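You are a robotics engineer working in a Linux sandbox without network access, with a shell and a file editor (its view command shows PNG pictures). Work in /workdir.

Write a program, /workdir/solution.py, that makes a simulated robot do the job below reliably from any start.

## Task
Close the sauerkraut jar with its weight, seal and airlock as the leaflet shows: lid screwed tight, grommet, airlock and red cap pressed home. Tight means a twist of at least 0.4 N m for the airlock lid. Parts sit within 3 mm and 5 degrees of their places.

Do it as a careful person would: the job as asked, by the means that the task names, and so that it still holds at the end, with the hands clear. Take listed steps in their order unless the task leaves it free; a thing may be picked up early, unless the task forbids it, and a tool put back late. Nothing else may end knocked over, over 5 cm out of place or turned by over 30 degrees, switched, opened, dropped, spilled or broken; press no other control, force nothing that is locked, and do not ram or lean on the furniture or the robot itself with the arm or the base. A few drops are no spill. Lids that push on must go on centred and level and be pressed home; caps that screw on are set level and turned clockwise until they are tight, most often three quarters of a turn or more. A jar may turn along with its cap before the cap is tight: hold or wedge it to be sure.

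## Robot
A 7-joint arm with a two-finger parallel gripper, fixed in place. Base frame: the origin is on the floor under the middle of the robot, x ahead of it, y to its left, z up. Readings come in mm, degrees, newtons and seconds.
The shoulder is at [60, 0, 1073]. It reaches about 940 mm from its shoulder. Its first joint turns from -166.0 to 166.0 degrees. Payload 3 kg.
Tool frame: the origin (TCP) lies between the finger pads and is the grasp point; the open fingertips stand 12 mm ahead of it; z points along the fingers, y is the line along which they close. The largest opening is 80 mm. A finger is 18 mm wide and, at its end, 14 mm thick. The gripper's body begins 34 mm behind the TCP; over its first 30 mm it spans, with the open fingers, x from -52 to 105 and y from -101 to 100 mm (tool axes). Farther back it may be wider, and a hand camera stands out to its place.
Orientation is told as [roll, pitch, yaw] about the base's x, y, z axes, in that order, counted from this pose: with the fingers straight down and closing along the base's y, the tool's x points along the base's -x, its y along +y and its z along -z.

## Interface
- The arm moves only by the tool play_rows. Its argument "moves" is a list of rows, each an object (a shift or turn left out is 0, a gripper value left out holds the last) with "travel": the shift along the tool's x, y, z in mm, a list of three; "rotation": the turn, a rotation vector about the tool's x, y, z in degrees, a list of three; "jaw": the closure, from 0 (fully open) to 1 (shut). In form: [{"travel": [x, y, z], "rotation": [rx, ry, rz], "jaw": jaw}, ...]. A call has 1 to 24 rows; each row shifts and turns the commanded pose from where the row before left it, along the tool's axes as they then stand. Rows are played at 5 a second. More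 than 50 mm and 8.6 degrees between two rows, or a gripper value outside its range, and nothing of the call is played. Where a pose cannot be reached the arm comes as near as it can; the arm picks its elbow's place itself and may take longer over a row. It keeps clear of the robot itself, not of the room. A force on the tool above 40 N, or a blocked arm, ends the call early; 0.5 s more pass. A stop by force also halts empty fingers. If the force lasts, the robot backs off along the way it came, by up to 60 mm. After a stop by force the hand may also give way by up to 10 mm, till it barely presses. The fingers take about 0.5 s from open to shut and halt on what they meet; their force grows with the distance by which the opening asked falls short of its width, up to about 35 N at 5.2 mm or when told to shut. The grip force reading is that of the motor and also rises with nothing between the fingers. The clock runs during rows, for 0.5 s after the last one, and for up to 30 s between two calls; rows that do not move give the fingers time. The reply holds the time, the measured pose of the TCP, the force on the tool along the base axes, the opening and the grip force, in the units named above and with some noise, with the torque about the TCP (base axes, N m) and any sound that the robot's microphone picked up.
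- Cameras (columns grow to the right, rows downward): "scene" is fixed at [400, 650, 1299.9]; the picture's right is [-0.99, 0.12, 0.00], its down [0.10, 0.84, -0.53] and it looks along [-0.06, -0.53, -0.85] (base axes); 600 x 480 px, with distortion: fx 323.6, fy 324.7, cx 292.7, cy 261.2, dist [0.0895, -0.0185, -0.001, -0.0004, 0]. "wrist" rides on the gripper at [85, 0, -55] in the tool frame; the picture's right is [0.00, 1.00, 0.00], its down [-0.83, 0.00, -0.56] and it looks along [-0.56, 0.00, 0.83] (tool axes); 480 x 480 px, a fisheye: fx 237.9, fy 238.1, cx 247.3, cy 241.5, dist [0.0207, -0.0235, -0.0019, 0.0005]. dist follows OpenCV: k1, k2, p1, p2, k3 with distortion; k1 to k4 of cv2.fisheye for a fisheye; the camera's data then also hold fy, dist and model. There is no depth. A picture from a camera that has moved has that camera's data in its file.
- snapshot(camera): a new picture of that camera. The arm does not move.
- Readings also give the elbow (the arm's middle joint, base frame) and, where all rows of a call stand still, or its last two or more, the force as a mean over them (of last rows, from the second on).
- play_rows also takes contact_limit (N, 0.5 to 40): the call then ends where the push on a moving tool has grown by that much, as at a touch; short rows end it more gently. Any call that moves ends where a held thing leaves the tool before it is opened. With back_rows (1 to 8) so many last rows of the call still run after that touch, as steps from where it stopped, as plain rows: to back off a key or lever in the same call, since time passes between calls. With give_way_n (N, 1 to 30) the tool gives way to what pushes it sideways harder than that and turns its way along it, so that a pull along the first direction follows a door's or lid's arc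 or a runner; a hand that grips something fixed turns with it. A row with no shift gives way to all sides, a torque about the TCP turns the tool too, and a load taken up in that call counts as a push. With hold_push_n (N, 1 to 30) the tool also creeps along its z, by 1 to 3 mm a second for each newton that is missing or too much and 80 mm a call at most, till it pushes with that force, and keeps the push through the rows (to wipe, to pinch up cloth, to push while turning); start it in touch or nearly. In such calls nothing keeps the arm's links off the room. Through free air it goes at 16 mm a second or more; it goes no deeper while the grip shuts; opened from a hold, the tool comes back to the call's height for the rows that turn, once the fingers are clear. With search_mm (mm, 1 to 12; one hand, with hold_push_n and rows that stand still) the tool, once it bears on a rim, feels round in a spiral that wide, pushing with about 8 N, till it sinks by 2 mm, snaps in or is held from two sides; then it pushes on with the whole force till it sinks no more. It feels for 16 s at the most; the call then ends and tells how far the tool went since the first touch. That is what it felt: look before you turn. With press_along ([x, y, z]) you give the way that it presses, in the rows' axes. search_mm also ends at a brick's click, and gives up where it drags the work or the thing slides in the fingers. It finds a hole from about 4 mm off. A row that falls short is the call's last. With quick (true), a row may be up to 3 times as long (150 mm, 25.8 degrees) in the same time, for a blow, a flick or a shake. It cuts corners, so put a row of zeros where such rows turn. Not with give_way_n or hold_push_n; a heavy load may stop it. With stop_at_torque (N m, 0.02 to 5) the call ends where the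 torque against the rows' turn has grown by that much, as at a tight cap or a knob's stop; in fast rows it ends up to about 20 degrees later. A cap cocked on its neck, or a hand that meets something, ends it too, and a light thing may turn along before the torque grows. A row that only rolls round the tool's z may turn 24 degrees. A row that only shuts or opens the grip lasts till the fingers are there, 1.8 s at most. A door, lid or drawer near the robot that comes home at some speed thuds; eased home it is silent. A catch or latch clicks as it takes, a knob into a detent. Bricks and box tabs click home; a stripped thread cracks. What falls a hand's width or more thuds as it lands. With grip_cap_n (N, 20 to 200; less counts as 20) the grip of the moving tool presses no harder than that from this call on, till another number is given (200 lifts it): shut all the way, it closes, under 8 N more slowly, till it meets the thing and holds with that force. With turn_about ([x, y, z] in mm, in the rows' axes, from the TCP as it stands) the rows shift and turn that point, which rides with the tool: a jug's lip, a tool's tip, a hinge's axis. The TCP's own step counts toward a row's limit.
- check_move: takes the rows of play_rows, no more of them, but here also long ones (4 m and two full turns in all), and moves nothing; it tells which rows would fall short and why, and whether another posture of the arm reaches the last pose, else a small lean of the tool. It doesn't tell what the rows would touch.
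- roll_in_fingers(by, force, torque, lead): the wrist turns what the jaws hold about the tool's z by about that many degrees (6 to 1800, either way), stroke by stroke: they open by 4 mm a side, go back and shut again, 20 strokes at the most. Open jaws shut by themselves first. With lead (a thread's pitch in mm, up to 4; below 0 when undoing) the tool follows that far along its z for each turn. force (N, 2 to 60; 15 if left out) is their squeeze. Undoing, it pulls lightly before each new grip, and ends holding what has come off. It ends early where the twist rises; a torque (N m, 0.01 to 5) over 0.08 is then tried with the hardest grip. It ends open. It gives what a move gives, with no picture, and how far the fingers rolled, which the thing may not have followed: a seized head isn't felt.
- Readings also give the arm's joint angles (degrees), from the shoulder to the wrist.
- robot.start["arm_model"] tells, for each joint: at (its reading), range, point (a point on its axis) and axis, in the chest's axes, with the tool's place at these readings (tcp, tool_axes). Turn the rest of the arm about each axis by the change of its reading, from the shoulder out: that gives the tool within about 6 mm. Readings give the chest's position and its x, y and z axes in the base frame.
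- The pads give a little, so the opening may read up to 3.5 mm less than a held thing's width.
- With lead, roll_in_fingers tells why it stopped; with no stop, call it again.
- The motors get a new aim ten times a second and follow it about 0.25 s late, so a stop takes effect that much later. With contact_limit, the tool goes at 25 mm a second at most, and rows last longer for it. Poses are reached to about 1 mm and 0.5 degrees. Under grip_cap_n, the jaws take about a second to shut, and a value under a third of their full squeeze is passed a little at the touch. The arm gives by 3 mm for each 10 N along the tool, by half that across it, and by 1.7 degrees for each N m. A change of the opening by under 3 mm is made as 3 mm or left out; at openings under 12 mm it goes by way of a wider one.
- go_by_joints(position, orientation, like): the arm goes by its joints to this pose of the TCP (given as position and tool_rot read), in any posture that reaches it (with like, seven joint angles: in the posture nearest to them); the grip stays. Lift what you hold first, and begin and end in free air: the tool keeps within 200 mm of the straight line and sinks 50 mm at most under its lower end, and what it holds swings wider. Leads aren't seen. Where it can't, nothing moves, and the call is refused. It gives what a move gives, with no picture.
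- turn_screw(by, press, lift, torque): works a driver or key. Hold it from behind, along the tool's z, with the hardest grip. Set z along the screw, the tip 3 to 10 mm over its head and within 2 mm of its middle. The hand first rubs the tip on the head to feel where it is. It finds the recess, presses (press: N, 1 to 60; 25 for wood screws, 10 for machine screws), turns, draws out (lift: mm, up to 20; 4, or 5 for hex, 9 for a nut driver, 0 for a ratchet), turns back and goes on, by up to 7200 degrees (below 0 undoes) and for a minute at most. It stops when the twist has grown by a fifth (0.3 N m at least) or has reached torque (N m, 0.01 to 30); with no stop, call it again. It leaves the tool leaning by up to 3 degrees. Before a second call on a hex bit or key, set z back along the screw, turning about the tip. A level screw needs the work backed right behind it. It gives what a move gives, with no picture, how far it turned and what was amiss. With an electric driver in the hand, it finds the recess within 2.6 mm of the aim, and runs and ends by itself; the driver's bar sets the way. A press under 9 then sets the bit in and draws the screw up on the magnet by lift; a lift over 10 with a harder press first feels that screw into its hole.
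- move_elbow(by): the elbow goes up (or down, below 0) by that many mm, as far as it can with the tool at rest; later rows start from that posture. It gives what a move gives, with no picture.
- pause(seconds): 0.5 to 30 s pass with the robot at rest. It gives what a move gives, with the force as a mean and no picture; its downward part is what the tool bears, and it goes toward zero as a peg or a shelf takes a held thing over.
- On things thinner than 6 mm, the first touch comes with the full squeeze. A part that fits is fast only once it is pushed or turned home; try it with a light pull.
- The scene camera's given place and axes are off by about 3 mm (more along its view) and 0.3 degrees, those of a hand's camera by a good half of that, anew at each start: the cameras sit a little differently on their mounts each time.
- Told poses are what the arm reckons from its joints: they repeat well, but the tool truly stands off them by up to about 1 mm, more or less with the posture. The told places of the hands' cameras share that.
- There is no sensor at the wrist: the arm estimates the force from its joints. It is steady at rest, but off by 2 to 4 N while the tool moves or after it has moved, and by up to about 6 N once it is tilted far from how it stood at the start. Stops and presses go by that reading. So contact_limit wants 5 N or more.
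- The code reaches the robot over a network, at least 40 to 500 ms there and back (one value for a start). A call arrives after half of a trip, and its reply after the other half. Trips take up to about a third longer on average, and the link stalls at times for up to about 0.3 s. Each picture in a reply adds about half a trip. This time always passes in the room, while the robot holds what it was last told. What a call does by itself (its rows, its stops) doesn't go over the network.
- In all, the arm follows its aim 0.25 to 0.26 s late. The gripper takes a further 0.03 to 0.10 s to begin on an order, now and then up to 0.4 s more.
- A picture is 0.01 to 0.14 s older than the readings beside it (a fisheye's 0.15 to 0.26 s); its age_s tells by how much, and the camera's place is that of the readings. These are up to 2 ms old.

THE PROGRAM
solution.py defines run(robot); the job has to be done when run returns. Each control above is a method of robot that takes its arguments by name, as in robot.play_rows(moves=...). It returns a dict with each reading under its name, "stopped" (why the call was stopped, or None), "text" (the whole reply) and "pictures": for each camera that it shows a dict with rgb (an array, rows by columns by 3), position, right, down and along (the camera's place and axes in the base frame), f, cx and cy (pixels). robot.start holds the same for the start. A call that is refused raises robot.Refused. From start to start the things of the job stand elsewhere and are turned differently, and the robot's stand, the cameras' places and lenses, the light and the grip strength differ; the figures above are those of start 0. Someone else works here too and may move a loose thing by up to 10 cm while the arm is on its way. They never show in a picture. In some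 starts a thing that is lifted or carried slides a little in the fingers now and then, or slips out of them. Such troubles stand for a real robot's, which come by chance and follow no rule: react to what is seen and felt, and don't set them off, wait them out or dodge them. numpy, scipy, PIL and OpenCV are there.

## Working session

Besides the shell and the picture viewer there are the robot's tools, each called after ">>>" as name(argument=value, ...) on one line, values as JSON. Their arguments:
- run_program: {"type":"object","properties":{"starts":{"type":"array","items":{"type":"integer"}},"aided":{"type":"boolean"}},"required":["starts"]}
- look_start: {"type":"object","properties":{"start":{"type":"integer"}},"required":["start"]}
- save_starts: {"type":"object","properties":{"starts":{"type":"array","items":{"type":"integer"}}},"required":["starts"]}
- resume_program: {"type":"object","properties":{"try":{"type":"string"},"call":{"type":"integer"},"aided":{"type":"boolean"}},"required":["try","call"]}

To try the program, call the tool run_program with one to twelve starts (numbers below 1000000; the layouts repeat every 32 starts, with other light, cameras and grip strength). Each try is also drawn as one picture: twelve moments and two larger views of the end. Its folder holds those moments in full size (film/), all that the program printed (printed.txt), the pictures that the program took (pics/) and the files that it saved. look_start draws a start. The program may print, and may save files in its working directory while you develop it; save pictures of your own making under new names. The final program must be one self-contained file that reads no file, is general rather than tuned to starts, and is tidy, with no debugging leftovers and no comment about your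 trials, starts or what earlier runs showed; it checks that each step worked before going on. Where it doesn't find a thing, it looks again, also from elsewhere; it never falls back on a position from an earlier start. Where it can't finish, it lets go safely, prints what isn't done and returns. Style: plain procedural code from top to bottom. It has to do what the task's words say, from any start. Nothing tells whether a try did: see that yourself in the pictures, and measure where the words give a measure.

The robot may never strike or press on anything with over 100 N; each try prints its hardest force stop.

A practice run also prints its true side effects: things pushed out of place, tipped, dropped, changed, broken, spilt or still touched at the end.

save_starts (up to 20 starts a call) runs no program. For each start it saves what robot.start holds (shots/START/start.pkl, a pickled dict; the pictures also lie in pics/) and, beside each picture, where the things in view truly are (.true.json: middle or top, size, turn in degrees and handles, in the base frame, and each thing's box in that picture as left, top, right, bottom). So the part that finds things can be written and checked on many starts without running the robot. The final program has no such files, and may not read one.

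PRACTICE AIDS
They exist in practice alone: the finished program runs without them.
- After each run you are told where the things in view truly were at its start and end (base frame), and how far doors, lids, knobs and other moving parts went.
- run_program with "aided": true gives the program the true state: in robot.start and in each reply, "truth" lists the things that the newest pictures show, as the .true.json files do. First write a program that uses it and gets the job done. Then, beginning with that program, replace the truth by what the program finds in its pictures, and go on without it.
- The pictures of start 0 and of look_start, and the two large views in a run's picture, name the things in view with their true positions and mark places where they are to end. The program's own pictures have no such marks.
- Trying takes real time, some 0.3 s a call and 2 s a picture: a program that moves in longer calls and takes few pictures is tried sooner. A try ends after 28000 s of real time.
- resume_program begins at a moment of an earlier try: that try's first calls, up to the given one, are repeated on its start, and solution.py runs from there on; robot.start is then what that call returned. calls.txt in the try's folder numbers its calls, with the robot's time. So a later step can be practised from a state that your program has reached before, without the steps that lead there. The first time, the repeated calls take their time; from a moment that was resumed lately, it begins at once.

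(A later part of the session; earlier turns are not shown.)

```bash
cd /workdir && cat p4_steps.py | tail -n +401; cat log.py; cat build.sh
```

```text
def twist():
    return -now.reply["torque"][2]


def turn_lid():
    """One clockwise stroke. Returns the greatest twist that the lid has taken."""
    free, most = twist(), 0
    set_jaws(0)
    if abs(now.reply["opening"] - GRIPS["lid"][1]) > 4:
        raise Trouble("the fingers missed the lid")
    rows = int(min(now.reply["joints allow a turn about the tool's z of"][0] - 30, 240) // 10)
    if act("play_rows", moves=[{"rotation": [0, 0, 10]}] * rows, hold_push_n=5, stop_at_torque=0.3)["stopped"]:
        for _ in range(16):
            act("play_rows", moves=[{"rotation": [0, 0, 1.5 if most < 0.55 else 1.0]}])
            most = max(most, abs(twist() - free))
            if most > 0.8:
                break
    return most


def screw_lid(lid):
    """Turn the lid, stroke by stroke, until it is tight."""
    opening, height = GRIPS["lid"][1] + 16, lid.foot[2] + GRIPS["lid"][0] + 12
    yaws = [jar_bearing() + yaw for yaw in (180, 150, 120)]
    go_to([(room.jar + (height - TABLE) * UP, tool_axes(yaw), 5 * k) for k, yaw in enumerate(yaws)], opening, 30, "lid")
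    set_jaws(opening)
    firm = 0
    for _ in range(8):
        move(np.array([*room.jar[:2], height]), tool_axes(azimuth(-tool_pose()[1][:, 0])), step=5, contact_limit=7)
        most = turn_lid()
        height = tool_pose()[0][2]
        set_jaws(opening)
        travel(tool_pose()[0] + 25 * UP, step=10)
        firm += most > 0.6
        if most > 0.8 or firm > 1:
            return
        back = -now.reply["joints allow a turn about the tool's z of"][1] - 25
        act("play_rows", moves=[{"rotation": [0, 0, -20]}] * int(np.clip(back // 20, 1, 13)))
    raise Trouble("the lid does not get tight")


# ---------------------------------------------------------------- the job

def fasten(name, part):
    """Screw or press a part home, and see that it has come down to its seat."""
    if name == "lid":
        screw_lid(part)
    elif not snapped(name):
        press_home(name)
    part = see_on_jar(name)
    if part is not None and part.foot[2] > seat(name).foot[2] + 5:
        raise Trouble(f"the {name} stands too high")


def back_off(name):
    """After trouble, empty the hand safely and draw it back."""
    try:
        if holding(name):
            put_down(name)
        elif now.held is not None:
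            lost = middle(name, in_room(now.held))
            room.parts[name] = seat(name) if over_jar(lost) else pose([*lost[:2], TABLE])
            now.held = None
            set_jaws(GRIPS[name][1] + 6)
        go_overhead()
    except (Trouble, now.robot.Refused) as trouble:
        print(f"While backing off: {trouble}")


def assemble(name):
    """Look, act and look again until the part is on the jar and fast. Returns whether it is."""
    misses = 0
    for _ in range(12):
        try:
            if holding(name):
                put_on(name)
            part = seat(name) if snapped(name) else locate(name)
            if in_place(name, part):
                if name == "lid" or name in PUSH_FITS:
                    fasten(name, part)
                return True
            go_overhead()
            routes, opening = ways_to_grip(name, part)
            misses += 1
            if (routes and misses % 3) or over_jar(middle(name, part)):
                pick(name, part, routes, opening)
                misses = 0
                put_on(name)
            else:
                shove(name, part)
        except (Trouble, now.robot.Refused) as trouble:
            print(f"Trouble with the {name}: {trouble}")
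            back_off(name)
    return False


def run(robot):
    now.robot, now.reply = robot, robot.start
    learn_arm(robot.start)
    place, axes = tool_pose()
    camera.mount = (robot.start["pictures"]["wrist"]["position"] - place) @ axes
    try:
        survey()
        for name in SHAPES:
            if not assemble(name):
                break
            room.fitted.append(name)
            room.parts.pop(name, None)
        go_overhead()
    except (Trouble, robot.Refused) as trouble:
        print(f"Stopped: {trouble}")
    print(f"Not done: {', '.join(loose_parts())}" if loose_parts() else "The jar is closed")


# ======== development logging
import pickle,time,functools,sys
np.set_printoptions(precision=1,suppress=True,linewidth=220)
_T={};_n=[0];_calls=[0];_lines=[];_events=[]
def L(*a):
    _lines.append(f"[{_calls[0]} {now.reply['clock']:.0f}s] "+' '.join(' '.join(str(x) for x in a).split(' ')).replace('  ',' '));open('log.txt','w').write('\n'.join(_lines)+'\n')
def print(*a):
    L('PRINT',*a);sys.stdout.write(' '.join(str(x) for x in a)[:110]+'\n')
def _tr(r):
    for t in r.get('truth',[]):
        if t['name'].split()[-1]!='jar' or 'kraut' in t['name']:_T[t['name'].split()[-1]]=t
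def _err(n,part):
    if n not in _T or part is None:return ''
    t=_T[n];c=middle(n,part) if n!='jar' else part.foot+92*UP
    return f"err {c-t['centre']} tilt {angle_between(part.axis,UP):.1f}/{t['tilt']}"
def _cur():return (loose_parts()+['cap'])[0]
def _rel(n):return (np.array(_T[n]['centre'])-[*_T.get('jar',_T[n])['centre'][:2],0]).astype(int) if n in _T else ''
_act=act
def act(call,**a):
    _calls[0]+=1
    try:r=_act(call,**a)
    except now.robot.Refused as e:L('REFUSED',call,str(e)[:200]);raise
    _tr(r);n=_cur()
    if r['stopped'] or r.get('heard') or _verbose[0] or 'hold_push_n' in a:
        L(' .',np.array(r['position']),'F',np.array(r['ft_force']),'Tz',r['torque'][2],r['opening'],_rel(n),_T.get(n,{}).get('tilt'),
          {k:v for k,v in a.items() if k in('hold_push_n','search_mm')} or '',('HEARD '+r['heard']) if r.get('heard') else '',('STOP '+r['stopped'][11:70]) if r['stopped'] else '')
    return r
_verbose=[None]
class _R:
    def __init__(s,r):s.r=r
    def __getattr__(s,k):return getattr(s.r,k)
    def snapshot(s,camera):
        r=s.r.snapshot(camera=camera);_calls[0]+=1;_tr(r);_n[0]+=1
        r['reply']={k:v for k,v in now.reply.items() if k!='pictures'};r['T']=dict(_T);r['state']=_state()
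        pickle.dump(r,open(f'v{_n[0]:03}.pkl','wb'));return r
def _state():
    return dict(camera=dict(vars(camera)),room={k:(v.copy() if hasattr(v,'copy') else v) for k,v in vars(room).items() if k not in('maps','cloth')},held=now.held,now={k:v for k,v in vars(now).items() if k not in('robot','reply')})
def _wrap(name,after):
    f=globals()[name]
    def g(*a,**k):
        t=time.process_time();r=f(*a,**k);after(r,a,time.process_time()-t);return r
    globals()[name]=g
def _mark(name):
    f=globals()[name]
    def g(*a,**k):
        L('>>',name,*[x for x in a if isinstance(x,str)]);pickle.dump((_state(),room.maps,room.cloth,_T,vars(arm),now.reply['joint angles']),open(f's{_calls[0]:03}.pkl','wb'))
        if name in('turn_lid',):_verbose[0]=1
        try:return f(*a,**k)
        finally:_verbose[0]=None
    globals()[name]=g
_fit=fit
def fit(name,guess,views,*a,**k):
    r=_fit(name,guess,views,*a,**k);who=sys._getframe(1).f_code.co_name
    if who!='identify':L(' fit',who,name,f'v{_n[0]} score {r.score:.2f} moved',r.foot-guess.foot,f'{angle_between(r.axis,guess.axis):.1f}deg',_err(name,r))
    return r
_wrap('find_parts',lambda r,a,t:L(f' found v{_n[0]}',*[f"{chr(10)+' '*16 if len(a[1])>4 else ''}{n} {p.score:.2f} {middle(n,p).round()} {_err(n,p)}" for n,p in r.items() if n==a[0][0] or len(a[1])>4]))
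_wrap('plan',lambda r,a,t:L(f' plan {t:.1f}s n={len(r)}',*([f'cost {r[0].cost:.0f} gap {r[0].gap:.0f} slant {angle_between(r[0].axes[:,2],-UP):.0f} joints {r[0].posture is not None}',r[0].joints.round()] if r else [])))
_wrap('circle_jar',lambda r,a,t:L(' cal',np.round(camera.error*10),camera.mount))
_wrap('watch_for_slide',lambda r,a,t:L(' held',a[0],'slide',middle(a[0],now.held)-middle(a[0],now.gripped[0]),f'{angle_between(now.held.axis,now.gripped[0].axis):.1f}deg',now.reply['opening'],_err(a[0],in_room(now.held))))
_wrap('set_jaws',lambda r,a,t:a[0]==0 and L(' shut',r,now.reply['finger_force']))
_wrap('travel',lambda r,a,t:r or L(' SHORT',a[0],now.reply['position'],now.reply['joint angles']))
_wrap('turn_lid',lambda r,a,t:L(f' twist {r:.2f}'))
_let=let_go
def let_go(n):
    L('>> let_go',n,f'foot {in_room(now.held).foot-room.jar}',_err(n,in_room(now.held)),'true',_rel(n));_let(n)
for _f in('assemble','pick','shove','put_on','press_home','screw_lid','put_down','turn_lid','back_off'):_mark(_f)
_run=run
def run(robot):
    _tr(robot.start);now.reply=robot.start;t=time.time()
    try:_run(_R(robot))
    finally:
        L('END real',round(time.time()-t),'cpu',round(time.process_time()),'snaps',now.snaps,*[f"{n}{_rel(n)}{t['tilt']}" for n,t in _T.items() if n in SHAPES])
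cd /workdir; cat p1_base.py p2_plan.py p3_vision.py p4_steps.py > final.py
if [ "$1" = final ]; then cp final.py solution.py; else cat final.py log.py $1 > solution.py; fi; python -c "import solution"
```

>>> run_program(starts=[161,162,163,164,165,168,169,170], aided=true)

```text
start 161: the program ran to its end; ended at 742 s after 478 calls; force stops 0; side effects: none; picture: runs/028_start161/film.png
truly, at the start (base frame, mm): glass pickling weight middle [825.0, 250.0, 758.0], turned 95.0 degrees; jar seal middle [581.0, 276.0, 746.0], turned -163.0 degrees; airlock float middle [668.0, 277.0, 765.0], turned -47.0 degrees; airlock lid middle [773.0, -181.0, 758.0], turned -28.0 degrees; rubber grommet middle [811.0, 101.0, 749.0], turned -80.0 degrees; airlock body middle [872.0, 2.0, 757.0], turned -74.0 degrees; airlock cap middle [662.0, 135.0, 746.0], turned -172.0 degrees; sauerkraut jar middle [695.0, 0.0, 832.0], turned -90.0 degrees
truly, at the end (base frame, mm): glass pickling weight middle [693.0, 0.0, 884.0], turned 76.0 degrees; airlock lid middle [695.0, 0.0, 921.0], turned 155.0 degrees; rubber grommet middle [695.0, 0.0, 940.0], turned -74.0 degrees; airlock body middle [695.0, 0.0, 974.0], turned -103.0 degrees; airlock cap middle [695.0, 0.0, 1013.0], turned 173.0 degrees; sauerkraut jar middle [695.0, 0.0, 832.0], turned -94.0 degrees
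The jar is closed

start 162: the program ran to its end; ended at 835 s after 414 calls; force stops 0; side effects: none; picture: runs/028_start162/film.png
truly, at the start (base frame, mm): glass pickling weight middle [234.0, 489.0, 758.0], turned -85.0 degrees; jar seal middle [651.0, 554.0, 746.0], turned -59.0 degrees; airlock float middle [391.0, 312.0, 765.0], turned 95.0 degrees; airlock lid middle [868.0, 325.0, 758.0], turned -138.0 degrees; rubber grommet middle [601.0, 581.0, 750.0], turned -46.0 degrees; airlock body middle [653.0, 304.0, 757.0], turned 114.0 degrees; airlock cap middle [291.0, 630.0, 746.0], turned 75.0 degrees; sauerkraut jar middle [491.0, 421.0, 832.0], turned -45.0 degrees
truly, at the end (base frame, mm): glass pickling weight middle [491.0, 421.0, 884.0], turned -119.0 degrees; airlock float middle [391.0, 312.0, 765.0], turned 95.0 degrees; airlock lid middle [491.0, 421.0, 921.0], turned 46.0 degrees; rubber grommet middle [588.0, 581.0, 750.0], turned -60.0 degrees; airlock body middle [653.0, 304.0, 757.0], turned 114.0 degrees; airlock cap middle [291.0, 630.0, 746.0], turned 75.0 degrees; sauerkraut jar middle [491.0, 421.0, 832.0], turned -50.0 degrees; airlock leaflet middle [456.0, 780.0, 873.0], turned -37.0 degrees; drying block middle [746.0, 449.0, 752.0], turned -45.0 degrees
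Trouble with the grommet: there is no clear way
Trouble with the grommet: there is no clear way
Trouble with the grommet: there is no clear way
Trouble with the grommet: there is no clear way
Trouble with the grommet: there is no clear way
Trouble with the grommet: there is no clear way
Trouble with the grommet: there is no clear way
Trouble with the grommet: there is no clear way
Trouble with the grommet: there is no clear way
Trouble with the grommet: there is no clear way
Trouble with the grommet: there is no clear way
Not done: grommet, body, float, cap

start 163: the program ran to its end; ended at 613 s after 317 calls; force stops 0; side effects: none; picture: runs/028_start163/film.png
truly, at the start (base frame, mm): glass pickling weight middle [712.0, 412.0, 758.0], turned -155.0 degrees; jar seal middle [479.0, 425.0, 746.0], turned -128.0 degrees; airlock float middle [826.0, 107.0, 765.0], turned -133.0 degrees; airlock lid middle [644.0, -5.0, 758.0], turned -128.0 degrees; rubber grommet middle [813.0, -104.0, 749.0], turned -8.0 degrees; airlock body middle [801.0, 20.0, 757.0], turned 55.0 degrees; airlock cap middle [491.0, 277.0, 746.0], turned -122.0 degrees; sauerkraut jar middle [695.0, 150.0, 832.0], turned -90.0 degrees
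truly, at the end (base frame, mm): glass pickling weight middle [696.0, 150.0, 884.0], turned -170.0 degrees; jar seal middle [685.0, 637.0, 746.0], turned 96.0 degrees; airlock float middle [826.0, 107.0, 765.0], turned -133.0 degrees; airlock lid middle [644.0, -5.0, 758.0], turned -128.0 degrees; rubber grommet middle [813.0, -104.0, 749.0], turned -8.0 degrees; airlock body middle [801.0, 20.0, 757.0], turned 55.0 degrees; airlock cap middle [491.0, 277.0, 746.0], turned -122.0 degrees
Trouble with the weight: stopped in row 5: the held thing left the tool; the commanded pose is now the measure
Trouble with the seal: stopped in row 3: the held thing left the tool; the commanded pose is now the measured 
Trouble with the seal: there is no clear way
Trouble with the seal: there is no clear way
Trouble with the seal: there is no clear way
Trouble with the seal: there is no clear way
Trouble with the seal: there is no clear way
Trouble with the seal: there is no clear way
Trouble with the seal: there is no clear way
Trouble with the seal: there is no clear way
Trouble with the seal: there is no clear way
Trouble with the seal: there is no clear way
Trouble with the seal: there is no clear way
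Not done: seal, lid, grommet, body, float, cap

start 164: the program ran to its end; ended at 800 s after 482 calls; force stops 0; side effects: none; picture: runs/028_start164/film.png
truly, at the start (base frame, mm): glass pickling weight middle [791.0, 272.0, 758.0], turned 126.0 degrees; jar seal middle [576.0, 377.0, 746.0], turned -45.0 degrees; airlock float middle [821.0, 143.0, 765.0], turned -149.0 degrees; airlock lid middle [546.0, -247.0, 758.0], turned 34.0 degrees; rubber grommet middle [708.0, 67.0, 749.0], turned 125.0 degrees; airlock body middle [696.0, -389.0, 757.0], turned 164.0 degrees; airlock cap middle [719.0, -105.0, 746.0], turned -48.0 degrees
truly, at the end (base frame, mm): glass pickling weight middle [595.0, 0.0, 884.0], turned 106.0 degrees; airlock lid middle [595.0, 0.0, 921.0], turned -125.0 degrees; airlock body middle [595.0, 0.0, 974.0], turned 59.0 degrees; airlock cap middle [595.0, 0.0, 1013.0], turned -33.0 degrees; sauerkraut jar middle [595.0, 0.0, 832.0], turned -95.0 degrees
The jar is closed

start 165: the program ran to its end; ended at 820 s after 513 calls; force stops 0; side effects: none; picture: runs/028_start165/film.png
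truly, at the start (base frame, mm): glass pickling weight middle [406.0, 250.0, 758.0], turned -58.0 degrees; jar seal middle [750.0, 475.0, 746.0], turned -165.0 degrees; airlock float middle [597.0, 386.0, 765.0], turned 174.0 degrees; airlock lid middle [754.0, 179.0, 758.0], turned -176.0 degrees; rubber grommet middle [798.0, 292.0, 749.0], turned -97.0 degrees; airlock body middle [607.0, 15.0, 757.0], turned -94.0 degrees; airlock cap middle [529.0, 434.0, 746.0], turned 148.0 degrees; sauerkraut jar middle [595.0, 200.0, 832.0], turned -90.0 degrees
truly, at the end (base frame, mm): glass pickling weight middle [596.0, 200.0, 884.0], turned -62.0 degrees; airlock lid middle [595.0, 200.0, 921.0], turned -6.0 degrees; rubber grommet middle [595.0, 200.0, 941.0], turned -92.0 degrees; airlock body middle [595.0, 200.0, 974.0], turned 85.0 degrees; airlock cap middle [595.0, 200.0, 1013.0], turned 115.0 degrees; sauerkraut jar middle [595.0, 200.0, 832.0], turned -94.0 degrees
Trouble with the body: the body did not go in
The jar is closed

start 168: the program ran to its end; ended at 969 s after 532 calls; force stops 0; side effects: none; picture: runs/028_start168/film.png
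truly, at the start (base frame, mm): glass pickling weight middle [486.0, 68.0, 758.0], turned -17.0 degrees; jar seal middle [708.0, 213.0, 746.0], turned 110.0 degrees; airlock float middle [586.0, 205.0, 765.0], turned 25.0 degrees; airlock lid middle [599.0, -197.0, 758.0], turned 94.0 degrees; rubber grommet middle [861.0, -145.0, 749.0], turned 27.0 degrees; airlock body middle [814.0, 63.0, 757.0], turned 119.0 degrees; airlock cap middle [374.0, 155.0, 746.0], turned -128.0 degrees
truly, at the end (base frame, mm): glass pickling weight middle [595.0, -1.0, 884.0], turned 57.0 degrees; airlock lid middle [595.0, 0.0, 921.0], turned -77.0 degrees; rubber grommet middle [595.0, 0.0, 940.0], turned -51.0 degrees; airlock body middle [595.0, 0.0, 974.0], turned -41.0 degrees; airlock cap middle [595.0, 0.0, 1013.0], turned -158.0 degrees; sauerkraut jar middle [595.0, 0.0, 832.0], turned -91.0 degrees
Trouble with the lid: the lid has moved
The jar is closed

start 169: the program ran to its end; ended at 799 s after 481 calls; force stops 0; side effects: none; picture: runs/028_start169/film.png
truly, at the start (base frame, mm): glass pickling weight middle [637.0, 149.0, 758.0], turned 85.0 degrees; jar seal middle [749.0, 252.0, 746.0], turned -46.0 degrees; airlock float middle [759.0, 42.0, 765.0], turned 7.0 degrees; airlock lid middle [596.0, -163.0, 758.0], turned -128.0 degrees; rubber grommet middle [780.0, -129.0, 749.0], turned -19.0 degrees; airlock body middle [723.0, -234.0, 757.0], turned 34.0 degrees; airlock cap middle [448.0, 323.0, 746.0], turned 40.0 degrees; sauerkraut jar middle [645.0, 0.0, 832.0], turned -90.0 degrees
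truly, at the end (base frame, mm): glass pickling weight middle [645.0, 0.0, 884.0], turned 66.0 degrees; airlock lid middle [645.0, 0.0, 921.0], turned 60.0 degrees; rubber grommet middle [645.0, 0.0, 940.0], turned -13.0 degrees; airlock body middle [645.0, 0.0, 974.0], turned 79.0 degrees; airlock cap middle [645.0, 0.0, 1013.0], turned -5.0 degrees; sauerkraut jar middle [645.0, 0.0, 832.0], turned -95.0 degrees
The jar is closed

start 170: the program ran to its end; ended at 799 s after 504 calls; force stops 0; side effects: none; picture: runs/028_start170/film.png
truly, at the start (base frame, mm): glass pickling weight middle [177.0, 749.0, 758.0], turned 0.0 degrees; jar seal middle [368.0, 685.0, 746.0], turned -50.0 degrees; airlock float middle [300.0, 581.0, 765.0], turned 37.0 degrees; airlock lid middle [579.0, 246.0, 758.0], turned -65.0 degrees; rubber grommet middle [638.0, 597.0, 749.0], turned 37.0 degrees; airlock body middle [738.0, 359.0, 757.0], turned 43.0 degrees; airlock cap middle [246.0, 429.0, 746.0], turned -92.0 degrees; sauerkraut jar middle [421.0, 492.0, 832.0], turned -45.0 degrees
truly, at the end (base frame, mm): airlock lid middle [421.0, 492.0, 921.0], turned 134.0 degrees; airlock body middle [420.0, 492.0, 974.0], turned 80.0 degrees; airlock cap middle [420.0, 492.0, 1013.0], turned -93.0 degrees; sauerkraut jar middle [421.0, 492.0, 832.0], turned -50.0 degrees
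Trouble with the body: the body has moved
The jar is closed
```

```bash
cd /workdir; for d in runs/028_*; do echo == $d; grep -E "PRINT|END|>> shove|HEARD|twist" $d/log.txt | cut -c1-220 | uniq | head -24; done
```

```text
== runs/028_start161
[192 304s]  twist 0.00
[198 320s]  twist 0.00
[209 335s]  twist 1.13
[277 436s]  . [694.1  0.2 962.3] F [-2.  0.4 17.4] Tz 0.01 0.0 [ 0  0 941] 0 {'hold_push_n': 18} HEARD snap 
[348 554s]  . [ 694.4  -0.2 1028. ] F [-0.7 -1.3 23.9] Tz 0.06 17.8 [ 0  0 974] 0 {'hold_push_n': 24} HEARD snap 
[349 556s]  . [ 694.4  0.3 1028.3] F [-0.2 -0.5 2.5] Tz 0.0 17.8 [ 0  0 974] 0 {'hold_push_n': 2} HEARD pop 
[350 557s]  . [ 694.6  0.3 1038.2] F [-0.2 -0.5 0.6] Tz -0.04 17.8 [ 0  0 974] 0 HEARD snap 
[465 724s]  . [ 694.2  -0.4 1030.7] F [ 1.5 -1.3 25.9] Tz 0.05 0.0 [  0  0 1013] 0 {'hold_push_n': 24} HEARD snap 
[466 726s]  . [ 690.5  0.3 1031.4] F [0.6 0.1 1.6] Tz 0.05 0.0 [  0  0 1013] 0 {'hold_push_n': 2} HEARD pop 
[467 728s]  . [ 691.2  0.8 1041.1] F [ 0. -0.4 -0.4] Tz -0.1 0.0 [  0  0 1013] 0 HEARD snap 
[478 742s] PRINT The jar is closed
[478 742s] END real 828 cpu 83 snaps 3 weight[ -2  0 884]0 seal[ 0  0 912]0 float[ -1  0 983]0 lid[ 0  0 921]0 grommet[ 0  0 940]0 body[ 0  0 974]0 cap[  0  0 1013]0
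== runs/028_start162
[193 352s]  twist 0.00
[199 368s]  twist 0.00
[208 382s]  twist 0.85
[235 426s] >> shove grommet
[235 426s] PRINT Trouble with the grommet: there is no clear way
[248 456s] >> shove grommet
[248 456s] PRINT Trouble with the grommet: there is no clear way
[261 485s] >> shove grommet
[284 539s] >> shove grommet
[284 539s] PRINT Trouble with the grommet: there is no clear way
[297 569s] >> shove grommet
[297 569s] PRINT Trouble with the grommet: there is no clear way
[310 598s] >> shove grommet
[310 598s] PRINT Trouble with the grommet: there is no clear way
[349 682s] >> shove grommet
[349 682s] PRINT Trouble with the grommet: there is no clear way
[362 710s] >> shove grommet
[362 710s] PRINT Trouble with the grommet: there is no clear way
[375 741s] >> shove grommet
[375 741s] PRINT Trouble with the grommet: there is no clear way
[388 771s] >> shove grommet
[388 771s] PRINT Trouble with the grommet: there is no clear way
[401 803s] >> shove grommet
[401 803s] PRINT Trouble with the grommet: there is no clear way
== runs/028_start163
[68 126s] PRINT Trouble with the weight: stopped in row 5: the held thing left the tool; the commanded pose is now the measured one
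[144 272s]  . [ 558.4 305.1 1098.9] F [ 1.4 1.3 -0.8] Tz -0.18 0.0 [-53 413 785] 78 HEARD thud, thud STOP row 3: the held thing left the tool; the commanded pose is 
[144 272s] PRINT Trouble with the seal: stopped in row 3: the held thing left the tool; the commanded pose is now the measured one
[187 356s] >> shove seal
[187 356s] PRINT Trouble with the seal: there is no clear way
[200 383s] >> shove seal
[200 383s] PRINT Trouble with the seal: there is no clear way
[213 410s] >> shove seal
[213 410s] PRINT Trouble with the seal: there is no clear way
[226 438s] >> shove seal
[226 438s] PRINT Trouble with the seal: there is no clear way
[239 462s] >> shove seal
[239 462s] PRINT Trouble with the seal: there is no clear way
[252 486s] >> shove seal
[252 486s] PRINT Trouble with the seal: there is no clear way
[265 511s] >> shove seal
[265 511s] PRINT Trouble with the seal: there is no clear way
[278 535s] >> shove seal
[278 535s] PRINT Trouble with the seal: there is no clear way
[291 563s] >> shove seal
[291 563s] PRINT Trouble with the seal: there is no clear way
[304 587s] >> shove seal
[304 587s] PRINT Trouble with the seal: there is no clear way
[317 613s] >> shove seal
== runs/028_start164
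[194 339s]  twist 0.00
[200 357s]  twist 0.00
[215 376s]  twist 0.93
[283 482s]  . [596.1 -0.7 962.6] F [ 1.8 -1.3 15.8] Tz 0.0 0.0 [ 0  0 941] 0 {'hold_push_n': 18} HEARD snap 
[354 600s]  . [ 596.1  -0.6 1028.3] F [ 1.7 2.4 28.9] Tz -0.03 17.9 [ 0  0 974] 0 {'hold_push_n': 30} HEARD snap 
[469 782s]  . [ 595.6  -1.1 1031.4] F [-2.3 1.2 19.1] Tz -0.02 0.0 [  0  0 1013] 0 {'hold_push_n': 18} HEARD snap 
[482 800s] PRINT The jar is closed
[482 800s] END real 875 cpu 82 snaps 3 weight[ 0  0 884]0 seal[ 0 -1 912]0 float[ 0  0 983]0 lid[ 0  0 921]0 grommet[ 0  0 941]0 body[ 0  0 974]0 cap[  0  0 1013]0
== runs/028_start165
[192 317s]  twist 0.00
[198 332s]  twist 0.00
[208 346s]  twist 0.86
[275 446s]  . [595.4 199.7 962.7] F [ 0.7 0.8 12. ] Tz -0.06 0.0 [ 0  0 941] 0 {'hold_push_n': 12} HEARD snap 
[323 531s] PRINT Trouble with the body: the body did not go in
[383 628s]  . [ 595.4 199.8 1028.5] F [ 0.7 -0.2 18.1] Tz 0.15 17.7 [ 0  0 974] 0 {'hold_push_n': 18} HEARD snap 
[500 801s]  . [ 596.1 198.9 1031.6] F [ 1.3 0.3 24.8] Tz -0.08 0.0 [  0  0 1013] 0 {'hold_push_n': 24} HEARD snap 
[513 820s] PRINT The jar is closed
[513 820s] END real 910 cpu 88 snaps 3 weight[ 1  0 884]0 seal[ 0 -1 912]0 float[ 0 -2 983]0 lid[ 0  0 921]0 grommet[ 0  0 941]0 body[ 0  0 974]0 cap[  0  0 1013]0
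== runs/028_start168
[156 290s] PRINT Trouble with the lid: the lid has moved
[242 444s]  twist 0.28
[248 458s]  twist 0.00
[254 474s]  twist 0.00
[264 488s]  twist 0.85
[333 608s]  . [595.  0.2 962.4] F [ 2.  1.7 16.6] Tz 0.01 0.0 [ 0  0 941] 0 {'hold_push_n': 18} HEARD snap 
[403 750s]  . [ 595.5  -0.8 1028.2] F [ 0.9 -1.4 24.5] Tz 0.06 18.3 [ 0  0 974] 0 {'hold_push_n': 24} HEARD snap 
[519 948s]  . [ 595.4  -0.7 1031.2] F [ 0.9 -0.8 23.5] Tz -0.05 0.0 [  0  0 1013] 0 {'hold_push_n': 24} HEARD snap 
[532 968s] PRINT The jar is closed
[532 968s] END real 1054 cpu 97 snaps 3 weight[ 0 -1 884]0 seal[ 0 -1 912]0 float[ 1  0 983]0 lid[ 0  0 921]0 grommet[ 0  0 940]0 body[ 0  0 974]0 cap[  0  0 1013]0
== runs/028_start169
[210 354s]  twist 0.30
[216 369s]  twist 0.00
[235 394s]  twist 1.07
[283 474s]  . [644.7  0.1 956. ] F [-1.3 0.7 1.6] Tz 0.09 21.9 [ 0  0 941] 0 {'hold_push_n': 28, 'search_mm': 5} HEARD snap STOP row 8: it sank and bears again, or is held from two sides; 
[352 588s]  . [ 645.2  1.1 1027.6] F [ 1.3 1.1 24.5] Tz -0.01 18.2 [ 0  0 974] 0 {'hold_push_n': 24} HEARD snap 
[468 779s]  . [ 645.   0.2 1030.6] F [ 1.6 0.9 16.5] Tz 0.02 0.0 [  0  0 1013] 0 {'hold_push_n': 18} HEARD snap 
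[481 799s] PRINT The jar is closed
[481 799s] END real 871 cpu 80 snaps 3 weight[ 0  0 884]0 seal[ -1  0 912]0 float[ 0 -1 983]0 lid[ 0  0 921]0 grommet[ 0  0 940]0 body[ 0  0 974]0 cap[  0  0 1013]0
== runs/028_start170
[207 333s]  twist 0.23
[213 349s]  twist 0.00
[225 365s]  twist 0.81
[274 446s]  . [420.7 491.6 957.2] F [-0.2 -0.6 0.9] Tz -0.3 22.8 [ 0  0 941] 0 {'hold_push_n': 28, 'search_mm': 5} HEARD snap STOP row 8: it sank and bears again, or is held from two sides; 
[306 492s] PRINT Trouble with the body: the body has moved
[374 600s]  . [ 420.5 492.5 1028.4] F [-1. -1. 25.1] Tz -0.22 18.0 [ 0  0 974] 0 {'hold_push_n': 24} HEARD snap 
[491 780s]  . [ 420.6 492.1 1031.2] F [ 0.4 -0.4 23.5] Tz -0.16 0.0 [  0  0 1013] 0 {'hold_push_n': 24} HEARD snap 
[504 799s] PRINT The jar is closed
[504 799s] END real 878 cpu 88 snaps 3 weight[ 1 -1 884]0 seal[ 0 -1 912]0 float[ 0  0 983]0 lid[ 0  0 921]0 grommet[ -1  0 941]0 body[ -1  0 974]0 cap[ -1  0 1013]0
```

View /workdir/runs/028_start163/film.png

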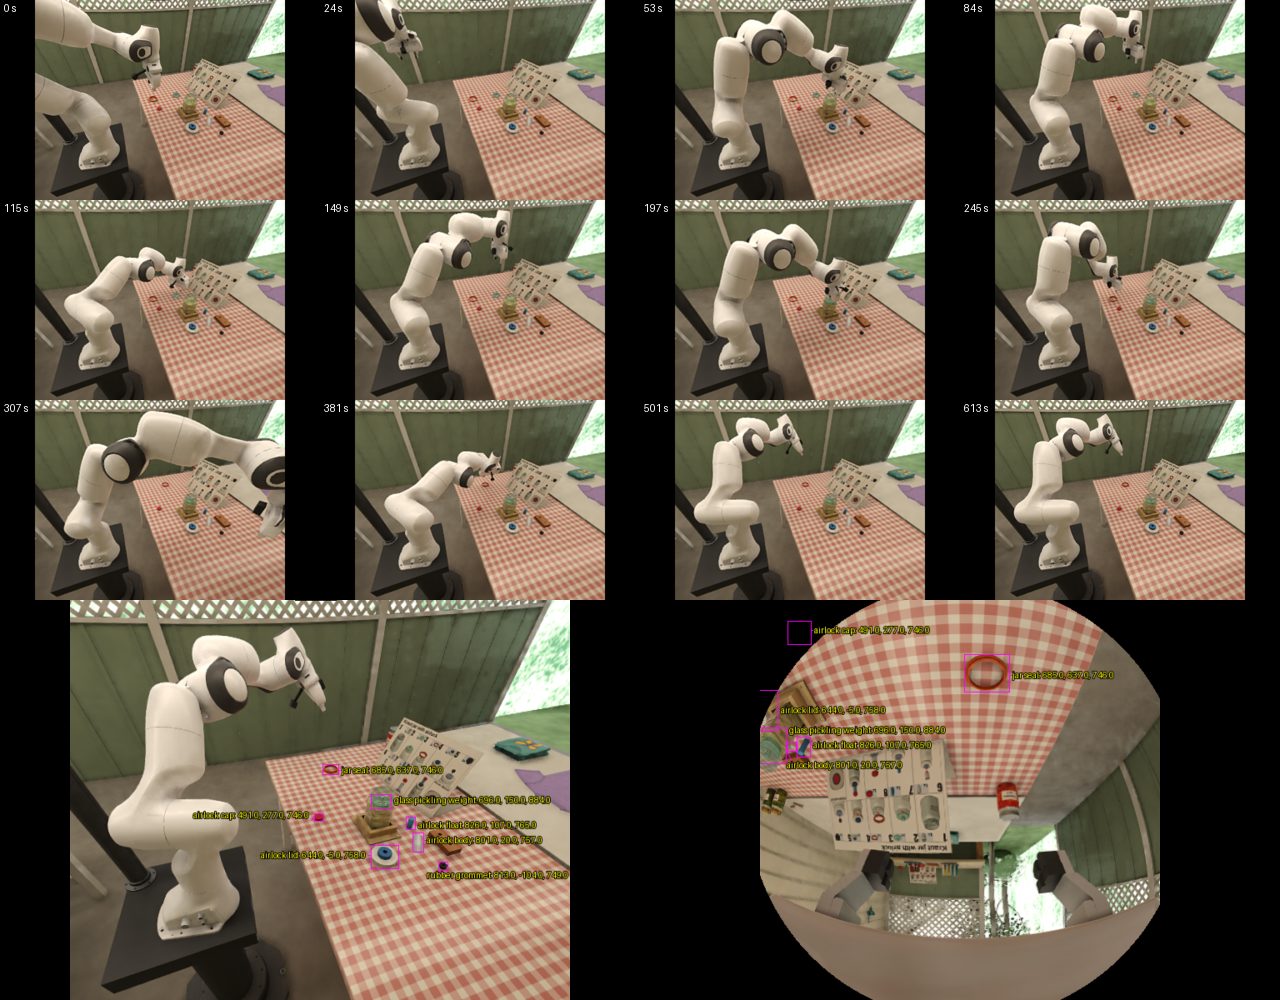

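```bash
cd /workdir && sed -n 1,140p runs/028_start163/log.txt | cut -c1-200
```

```text
[2 2s]  plan 0.1s n=36 cost 2 gap 392 slant 0 joints False [ 6. -17. -32. 123. -10. 72.  8.]
[6 8s]  plan 0.2s n=36 cost 1 gap 439 slant 0 joints False [ 24. -15. -13. 123. -3. 72.  3.]
[10 14s]  plan 0.2s n=36 cost 1 gap 439 slant 0 joints False [ 43. -14.  6. 123.  2. 72. -1.]
[14 20s]  plan 0.2s n=36 cost 1 gap 439 slant 0 joints False [ 61. -16. 27. 123.  8. 72. -6.]
[18 26s]  plan 0.1s n=5 cost 1 gap 149 slant 0 joints False [ 24. 18. -12. 101.  4. 62. -3.]
[32 54s]  fit circle_jar jar v8 score 0.34 moved [13.3 3.4 0.2] 0.0deg err [ 0.3 -0.6 0.2] tilt 0.0/0
[32 54s]  fit circle_jar jar v8 score 0.33 moved [-0.  0.  0.3] 0.0deg err [ 0.3 -0.6 0.5] tilt 0.0/0
[32 54s]  cal [32. 9. 16. -2. -2. -1.] [ 85.5 -0.8 -55.9]
[33 56s]  plan 0.2s n=20 cost 10 gap 213 slant 0 joints False [ -13.  28.  6.  76.  -3.  77. -201.]
[37 61s]  plan 0.2s n=29 cost 2 gap 213 slant 0 joints False [  4.  28.  13.  76.  -6.  77. -177.]
[41 67s]  plan 0.2s n=30 cost 1 gap 213 slant 0 joints False [ 21.  29.  20.  76. -10.  77. -153.]
[45 72s]  found v11 
        weight 0.75 [712. 412. 759.] err [ 0.3 -0.4 1.2] tilt 0.0/0 
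        seal 0.81 [481. 425. 746.] err [ 1.7 -0.1 -0.2] tilt 0.0/0 
        lid 0.86 [644. -5. 758.] err [ 0.2 -0.3 0.2] tilt 0.0/0 
        grommet 0.93 [ 813. -105. 749.] err [ 0.2 -1.2 -0.2] tilt 0.0/0 
        body 0.82 [802. 19. 756.] err [ 0.6 -0.8 -0.6] tilt 90.0/90 
        float 0.74 [826. 106. 766.] err [ 0.3 -0.6 0.8] tilt 0.0/0 
        cap 0.74 [493. 277. 746.] err [ 1.7 -0.3 -0.5] tilt 0.0/0
[45 72s] >> assemble weight
[46 84s]  plan 1.4s n=213 cost 15 gap 107 slant 0 joints False [ 24.  56.  13.  63. -12.  62. -143.]
[52 94s]  plan 1.4s n=179 cost 26 gap 96 slant 15 joints False [36. 42. -5. 93. 4. 31. 0.]
[56 103s]  found v13 weight 0.69 [712. 411. 759.] err [-0.1 -0.9 1. ] tilt 0.0/0
[58 110s]  plan 1.6s n=211 cost 3 gap 66 slant 0 joints False [35. 64. -4. 61. 5. 55. 0.]
[58 110s] >> pick weight
[63 118s]  fit pick weight v14 score 0.79 moved [ 0.7 1.1 -0. ] 0.0deg err [0.5 0.2 1. ] tilt 0.0/0
[65 122s]  shut 21.3 35.4
[67 123s]  fit see_held weight v15 score 0.59 moved [ 1.4 0.8 -1.2] 2.4deg err [ 0.5 -0.4 -0.1] tilt 2.4/0
[68 126s]  . [711.6 411.2 812.4] F [ 1.  2.4 -0.6] Tz -0.22 0.0 [ 16 262 758] 0  STOP row 5: the held thing left the tool; the commanded pose is 
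[68 126s] PRINT Trouble with the weight: stopped in row 5: the held thing left the tool; the commanded pose is now the measured one
[68 126s] >> back_off weight
[72 132s]  plan 1.4s n=242 cost 15 gap 124 slant 0 joints False [35. 55. -4. 64. 3. 61. 1.]
[78 143s]  plan 1.3s n=236 cost 25 gap 106 slant 0 joints False [ 24.  56.  14.  64. -13.  62. -142.]
[82 152s]  found v17 weight 0.74 [712. 411. 759.] err [ 0.6 -1.2 1. ] tilt 0.0/0
[84 158s]  plan 1.9s n=187 cost 2 gap 66 slant 0 joints False [ 24.  65.  14.  61. -15.  56. -142.]
[84 158s] >> pick weight
[89 167s]  fit pick weight v18 score 0.76 moved [-0.7 -0.2 -0. ] 0.0deg err [-0.1 -1.3 1. ] tilt 0.0/0
[91 172s]  shut 21.3 34.8
[93 173s]  fit see_held weight v19 score 0.63 moved [-1.6 0. -1.6] 2.3deg err [-0.3 -0.3 -0.6] tilt 2.3/0
[94 176s] >> put_on weight
[96 179s]  plan 0.5s n=57 cost 4 gap 20 slant 0 joints False [  3.  29.  11. 104.  -7.  48. -147.]
[100 185s]  fit see_held weight v20 score 0.85 moved [-2.2 0.6 -1.3] 3.4deg err [-0.5 -0.6 0.5] tilt 3.4/0
[100 185s]  held weight slide [0. 0. 0.] 0.0deg 21.3 err [ 0.5 -0.9 1.4] tilt 0.2/0
[105 197s]  . [695.6 149.8 903.2] F [ 0.5 -0.7 1. ] Tz -0.14 21.3 [ 1  0 884] 0  STOP row 8: the force on the tool changed by as much as was aske
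[105 197s] >> let_go weight foot [ 0.7  0.3 126.8] err [ 0. -0.3 0.8] tilt 0.1/0 true [ 1  0 884]
[110 204s]  plan 1.3s n=202 cost 14 gap 107 slant 0 joints False [  6.  22.  9. 100.  -4.  58. -134.]
[115 212s]  plan 1.3s n=195 cost 24 gap 107 slant 0 joints False [ 18. 22. -5. 100.  2. 58. 12.]
[119 220s]  fit see_on_jar weight v22 score 0.69 moved [ 0.7 -0.  1. ] 1.8deg err [-0.6 -0.7 1. ] tilt 1.8/0
[119 220s]  fit see_on_jar weight v22 score 0.69 moved [-0. 0. -0.] 0.3deg err [-0.7 -0.7 1. ] tilt 2.1/0
[119 220s] >> assemble seal
[121 223s]  plan 1.3s n=230 cost 15 gap 145 slant 0 joints False [ 39. 26.  7. 117. -5. 37. 19.]
[127 235s]  plan 1.3s n=217 cost 24 gap 145 slant 0 joints False [ 31.  27.  15. 117. -11.  37. -157.]
[131 245s]  found v24 seal 0.85 [480. 425. 747.] err [ 0.9 -0.1 0.8] tilt 0.0/0
[133 252s]  plan 1.3s n=211 cost 2 gap 50 slant 0 joints False [ 29.  38.  12. 116. -16.  27. -157.]
[133 252s] >> pick seal
[138 259s]  fit pick seal v25 score 0.89 moved [ 0.3 -0.4 -0. ] 0.0deg err [ 1.2 -0.5 0.8] tilt 0.0/0
[140 264s]  shut 8.1 35.0
[141 266s] >> put_on seal
[143 269s]  plan 0.5s n=64 cost 9 gap 12 slant 0 joints False [  7.  24.  3. 107.  -2.  49. -154.]
[144 272s]  . [ 558.4 305.1 1098.9] F [ 1.4 1.3 -0.8] Tz -0.18 0.0 [-53 413 785] 78 HEARD thud, thud STOP row 3: the held thing left the tool; the commanded pose is 
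[144 272s] PRINT Trouble with the seal: stopped in row 3: the held thing left the tool; the commanded pose is now the measured one
[144 272s] >> back_off seal
[146 274s]  plan 1.4s n=224 cost 14 gap 107 slant 0 joints False [ 22.  26.  13. 118.  -9.  37. -139.]
[152 285s]  plan 1.2s n=208 cost 24 gap 84 slant 0 joints False [ 26. 26.  9. 118. -7. 37.  9.]
[156 294s]  found v27
[158 301s]  plan 0.3s n=36 cost 3 gap 213 slant 0 joints False [ -15.  28. -16.  76.  8.  77. -154.]
[162 308s]  plan 0.3s n=30 cost 1 gap 231 slant 0 joints False [  1.  28.  -3.  76.  1.  77. -151.]
[166 314s]  plan 0.3s n=36 cost 1 gap 214 slant 0 joints False [ 22.  28.  7.  76.  -3.  77. -148.]
[170 320s]  plan 0.3s n=36 cost 1 gap 223 slant 0 joints False [ 40.  28.  17.  76.  -8.  77. -146.]
[174 325s]  found v31 seal 0.57 [686. 636. 746.] err [ 1.2 -1.1 0.5] tilt 180.0/180
[175 328s]  plan 1.3s n=91 cost 24 gap 83 slant 30 joints False [ 43. 60.  1. 69. 18. 23. -31.]
[181 342s]  plan 0.8s n=90 cost 38 gap 83 slant 30 joints False [ 64. 74. -27. 46.  1. 46. 59.]
[185 349s]  found v33 seal 0.88 [685. 636. 747.] err [ 0.4 -0.5 0.7] tilt 180.0/180
[187 356s]  plan 0.0s n=0
[187 356s]  plan 0.0s n=0
[187 356s] >> shove seal
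[187 356s] PRINT Trouble with the seal: there is no clear way
[187 356s] >> back_off seal
[188 357s]  plan 1.5s n=74 cost 23 gap 83 slant 30 joints False [ 59. 61. -17. 70.  7. 22. 18.]
[194 369s]  plan 1.3s n=75 cost 36 gap 83 slant 30 joints False [ 35. 70.  9. 47. 21. 46. -65.]
[198 376s]  found v35 seal 0.87 [686. 637. 746.] err [ 0.7 -0.2 0.3] tilt 180.0/180
[200 383s]  plan 0.0s n=0
[200 383s]  plan 0.0s n=0
[200 383s] >> shove seal
[200 383s] PRINT Trouble with the seal: there is no clear way
[200 383s] >> back_off seal
[201 384s]  plan 1.3s n=82 cost 23 gap 82 slant 30 joints False [ 44. 60.  1. 69. 18. 23. -31.]
[207 397s]  plan 1.5s n=81 cost 38 gap 82 slant 30 joints False [ 64. 74. -27. 45.  1. 46. 59.]
[211 404s]  found v37 seal 0.88 [686. 637. 747.] err [ 0.6 -0.4 0.8] tilt 180.0/180
[213 410s]  plan 0.0s n=0
[213 410s]  plan 0.0s n=0
[213 410s] >> shove seal
[213 410s] PRINT Trouble with the seal: there is no clear way
[213 410s] >> back_off seal
[214 412s]  plan 1.3s n=74 cost 23 gap 83 slant 30 joints False [ 59. 61. -17. 70.  7. 22. 18.]
[220 423s]  plan 0.8s n=78 cost 36 gap 83 slant 30 joints False [ 35. 70.  9. 47. 21. 46. -65.]
[224 430s]  found v39 seal 0.92 [685. 637. 746.] err [ 0.4 -0.5 0.4] tilt 180.0/180
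[226 438s]  plan 0.0s n=0
[226 438s]  plan 0.0s n=0
[226 438s] >> shove seal
[226 438s] PRINT Trouble with the seal: there is no clear way
[226 438s] >> back_off seal
[227 439s]  plan 0.8s n=83 cost 23 gap 82 slant 30 joints False [ 44. 60.  1. 69. 18. 23. -31.]
[233 449s]  plan 0.8s n=90 cost 38 gap 82 slant 30 joints False [ 64. 74. -27. 46.  1. 46. 59.]
[237 456s]  found v41 seal 0.87 [685. 636. 747.] err [ 0.4 -0.6 0.8] tilt 180.0/180
[239 462s]  plan 0.0s n=0
[239 462s]  plan 0.0s n=0
[239 462s] >> shove seal
[239 462s] PRINT Trouble with the seal: there is no clear way
[239 462s] >> back_off seal
[240 463s]  plan 0.8s n=74 cost 23 gap 83 slant 30 joints False [ 59. 61. -17. 70.  7. 22. 18.]
[246 473s]  plan 0.8s n=75 cost 36 gap 83 slant 30 joints False [ 35. 70.  9. 47. 21. 46. -65.]
[250 480s]  found v43 seal 0.88 [685. 636. 747.] err [ 0.3 -0.5 0.8] tilt 180.0/180
[252 486s]  plan 0.0s n=0
[252 486s]  plan 0.0s n=0
[252 486s] >> shove seal
[252 486s] PRINT Trouble with the seal: there is no clear way
[252 486s] >> back_off seal
[253 487s]  plan 0.8s n=84 cost 23 gap 83 slant 30 joints False [ 44. 60.  1. 69. 18. 23. -31.]
[259 498s]  plan 1.2s n=90 cost 38 gap 83 slant 30 joints False [ 64. 73. -27. 46.  1. 46. 59.]
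[263 505s]  found v45 seal 0.89 [686. 636. 747.] err [ 0.7 -0.5 0.7] tilt 180.0/180
[265 511s]  plan 0.0s n=0
[265 511s]  plan 0.0s n=0
[265 511s] >> shove seal
[265 511s] PRINT Trouble with the seal: there is no clear way
[265 511s] >> back_off seal
[266 512s]  plan 0.8s n=74 cost 23 gap 83 slant 30 joints False [ 59. 61. -16. 70.  7. 22. 19.]
[272 522s]  plan 1.0s n=78 cost 37 gap 83 slant 30 joints False [ 35. 70.  9. 47. 21. 46. -65.]
[276 529s]  found v47 seal 0.91 [686. 637. 746.] err [ 0.7 -0.3 0.3] tilt 180.0/180
[278 535s]  plan 0.0s n=0
[278 535s]  plan 0.0s n=0
[278 535s] >> shove seal
[278 535s] PRINT Trouble with the seal: there is no clear way
[278 535s] >> back_off seal
[279 536s]  plan 1.0s n=84 cost 23 gap 82 slant 30 joints False [ 44. 60.  1. 69. 19. 23. -31.]
[285 548s]  plan 1.1s n=81 cost 38 gap 82 slant 30 joints False [ 64. 74. -28. 45.  1. 46. 59.]
[289 556s]  found v49 seal 0.87 [685. 636. 747.] err [ 0.3 -0.6 0.7] tilt 180.0/180
[291 563s]  plan 0.0s n=0
[291 563s]  plan 0.0s n=0
[291 563s] >> shove seal
```

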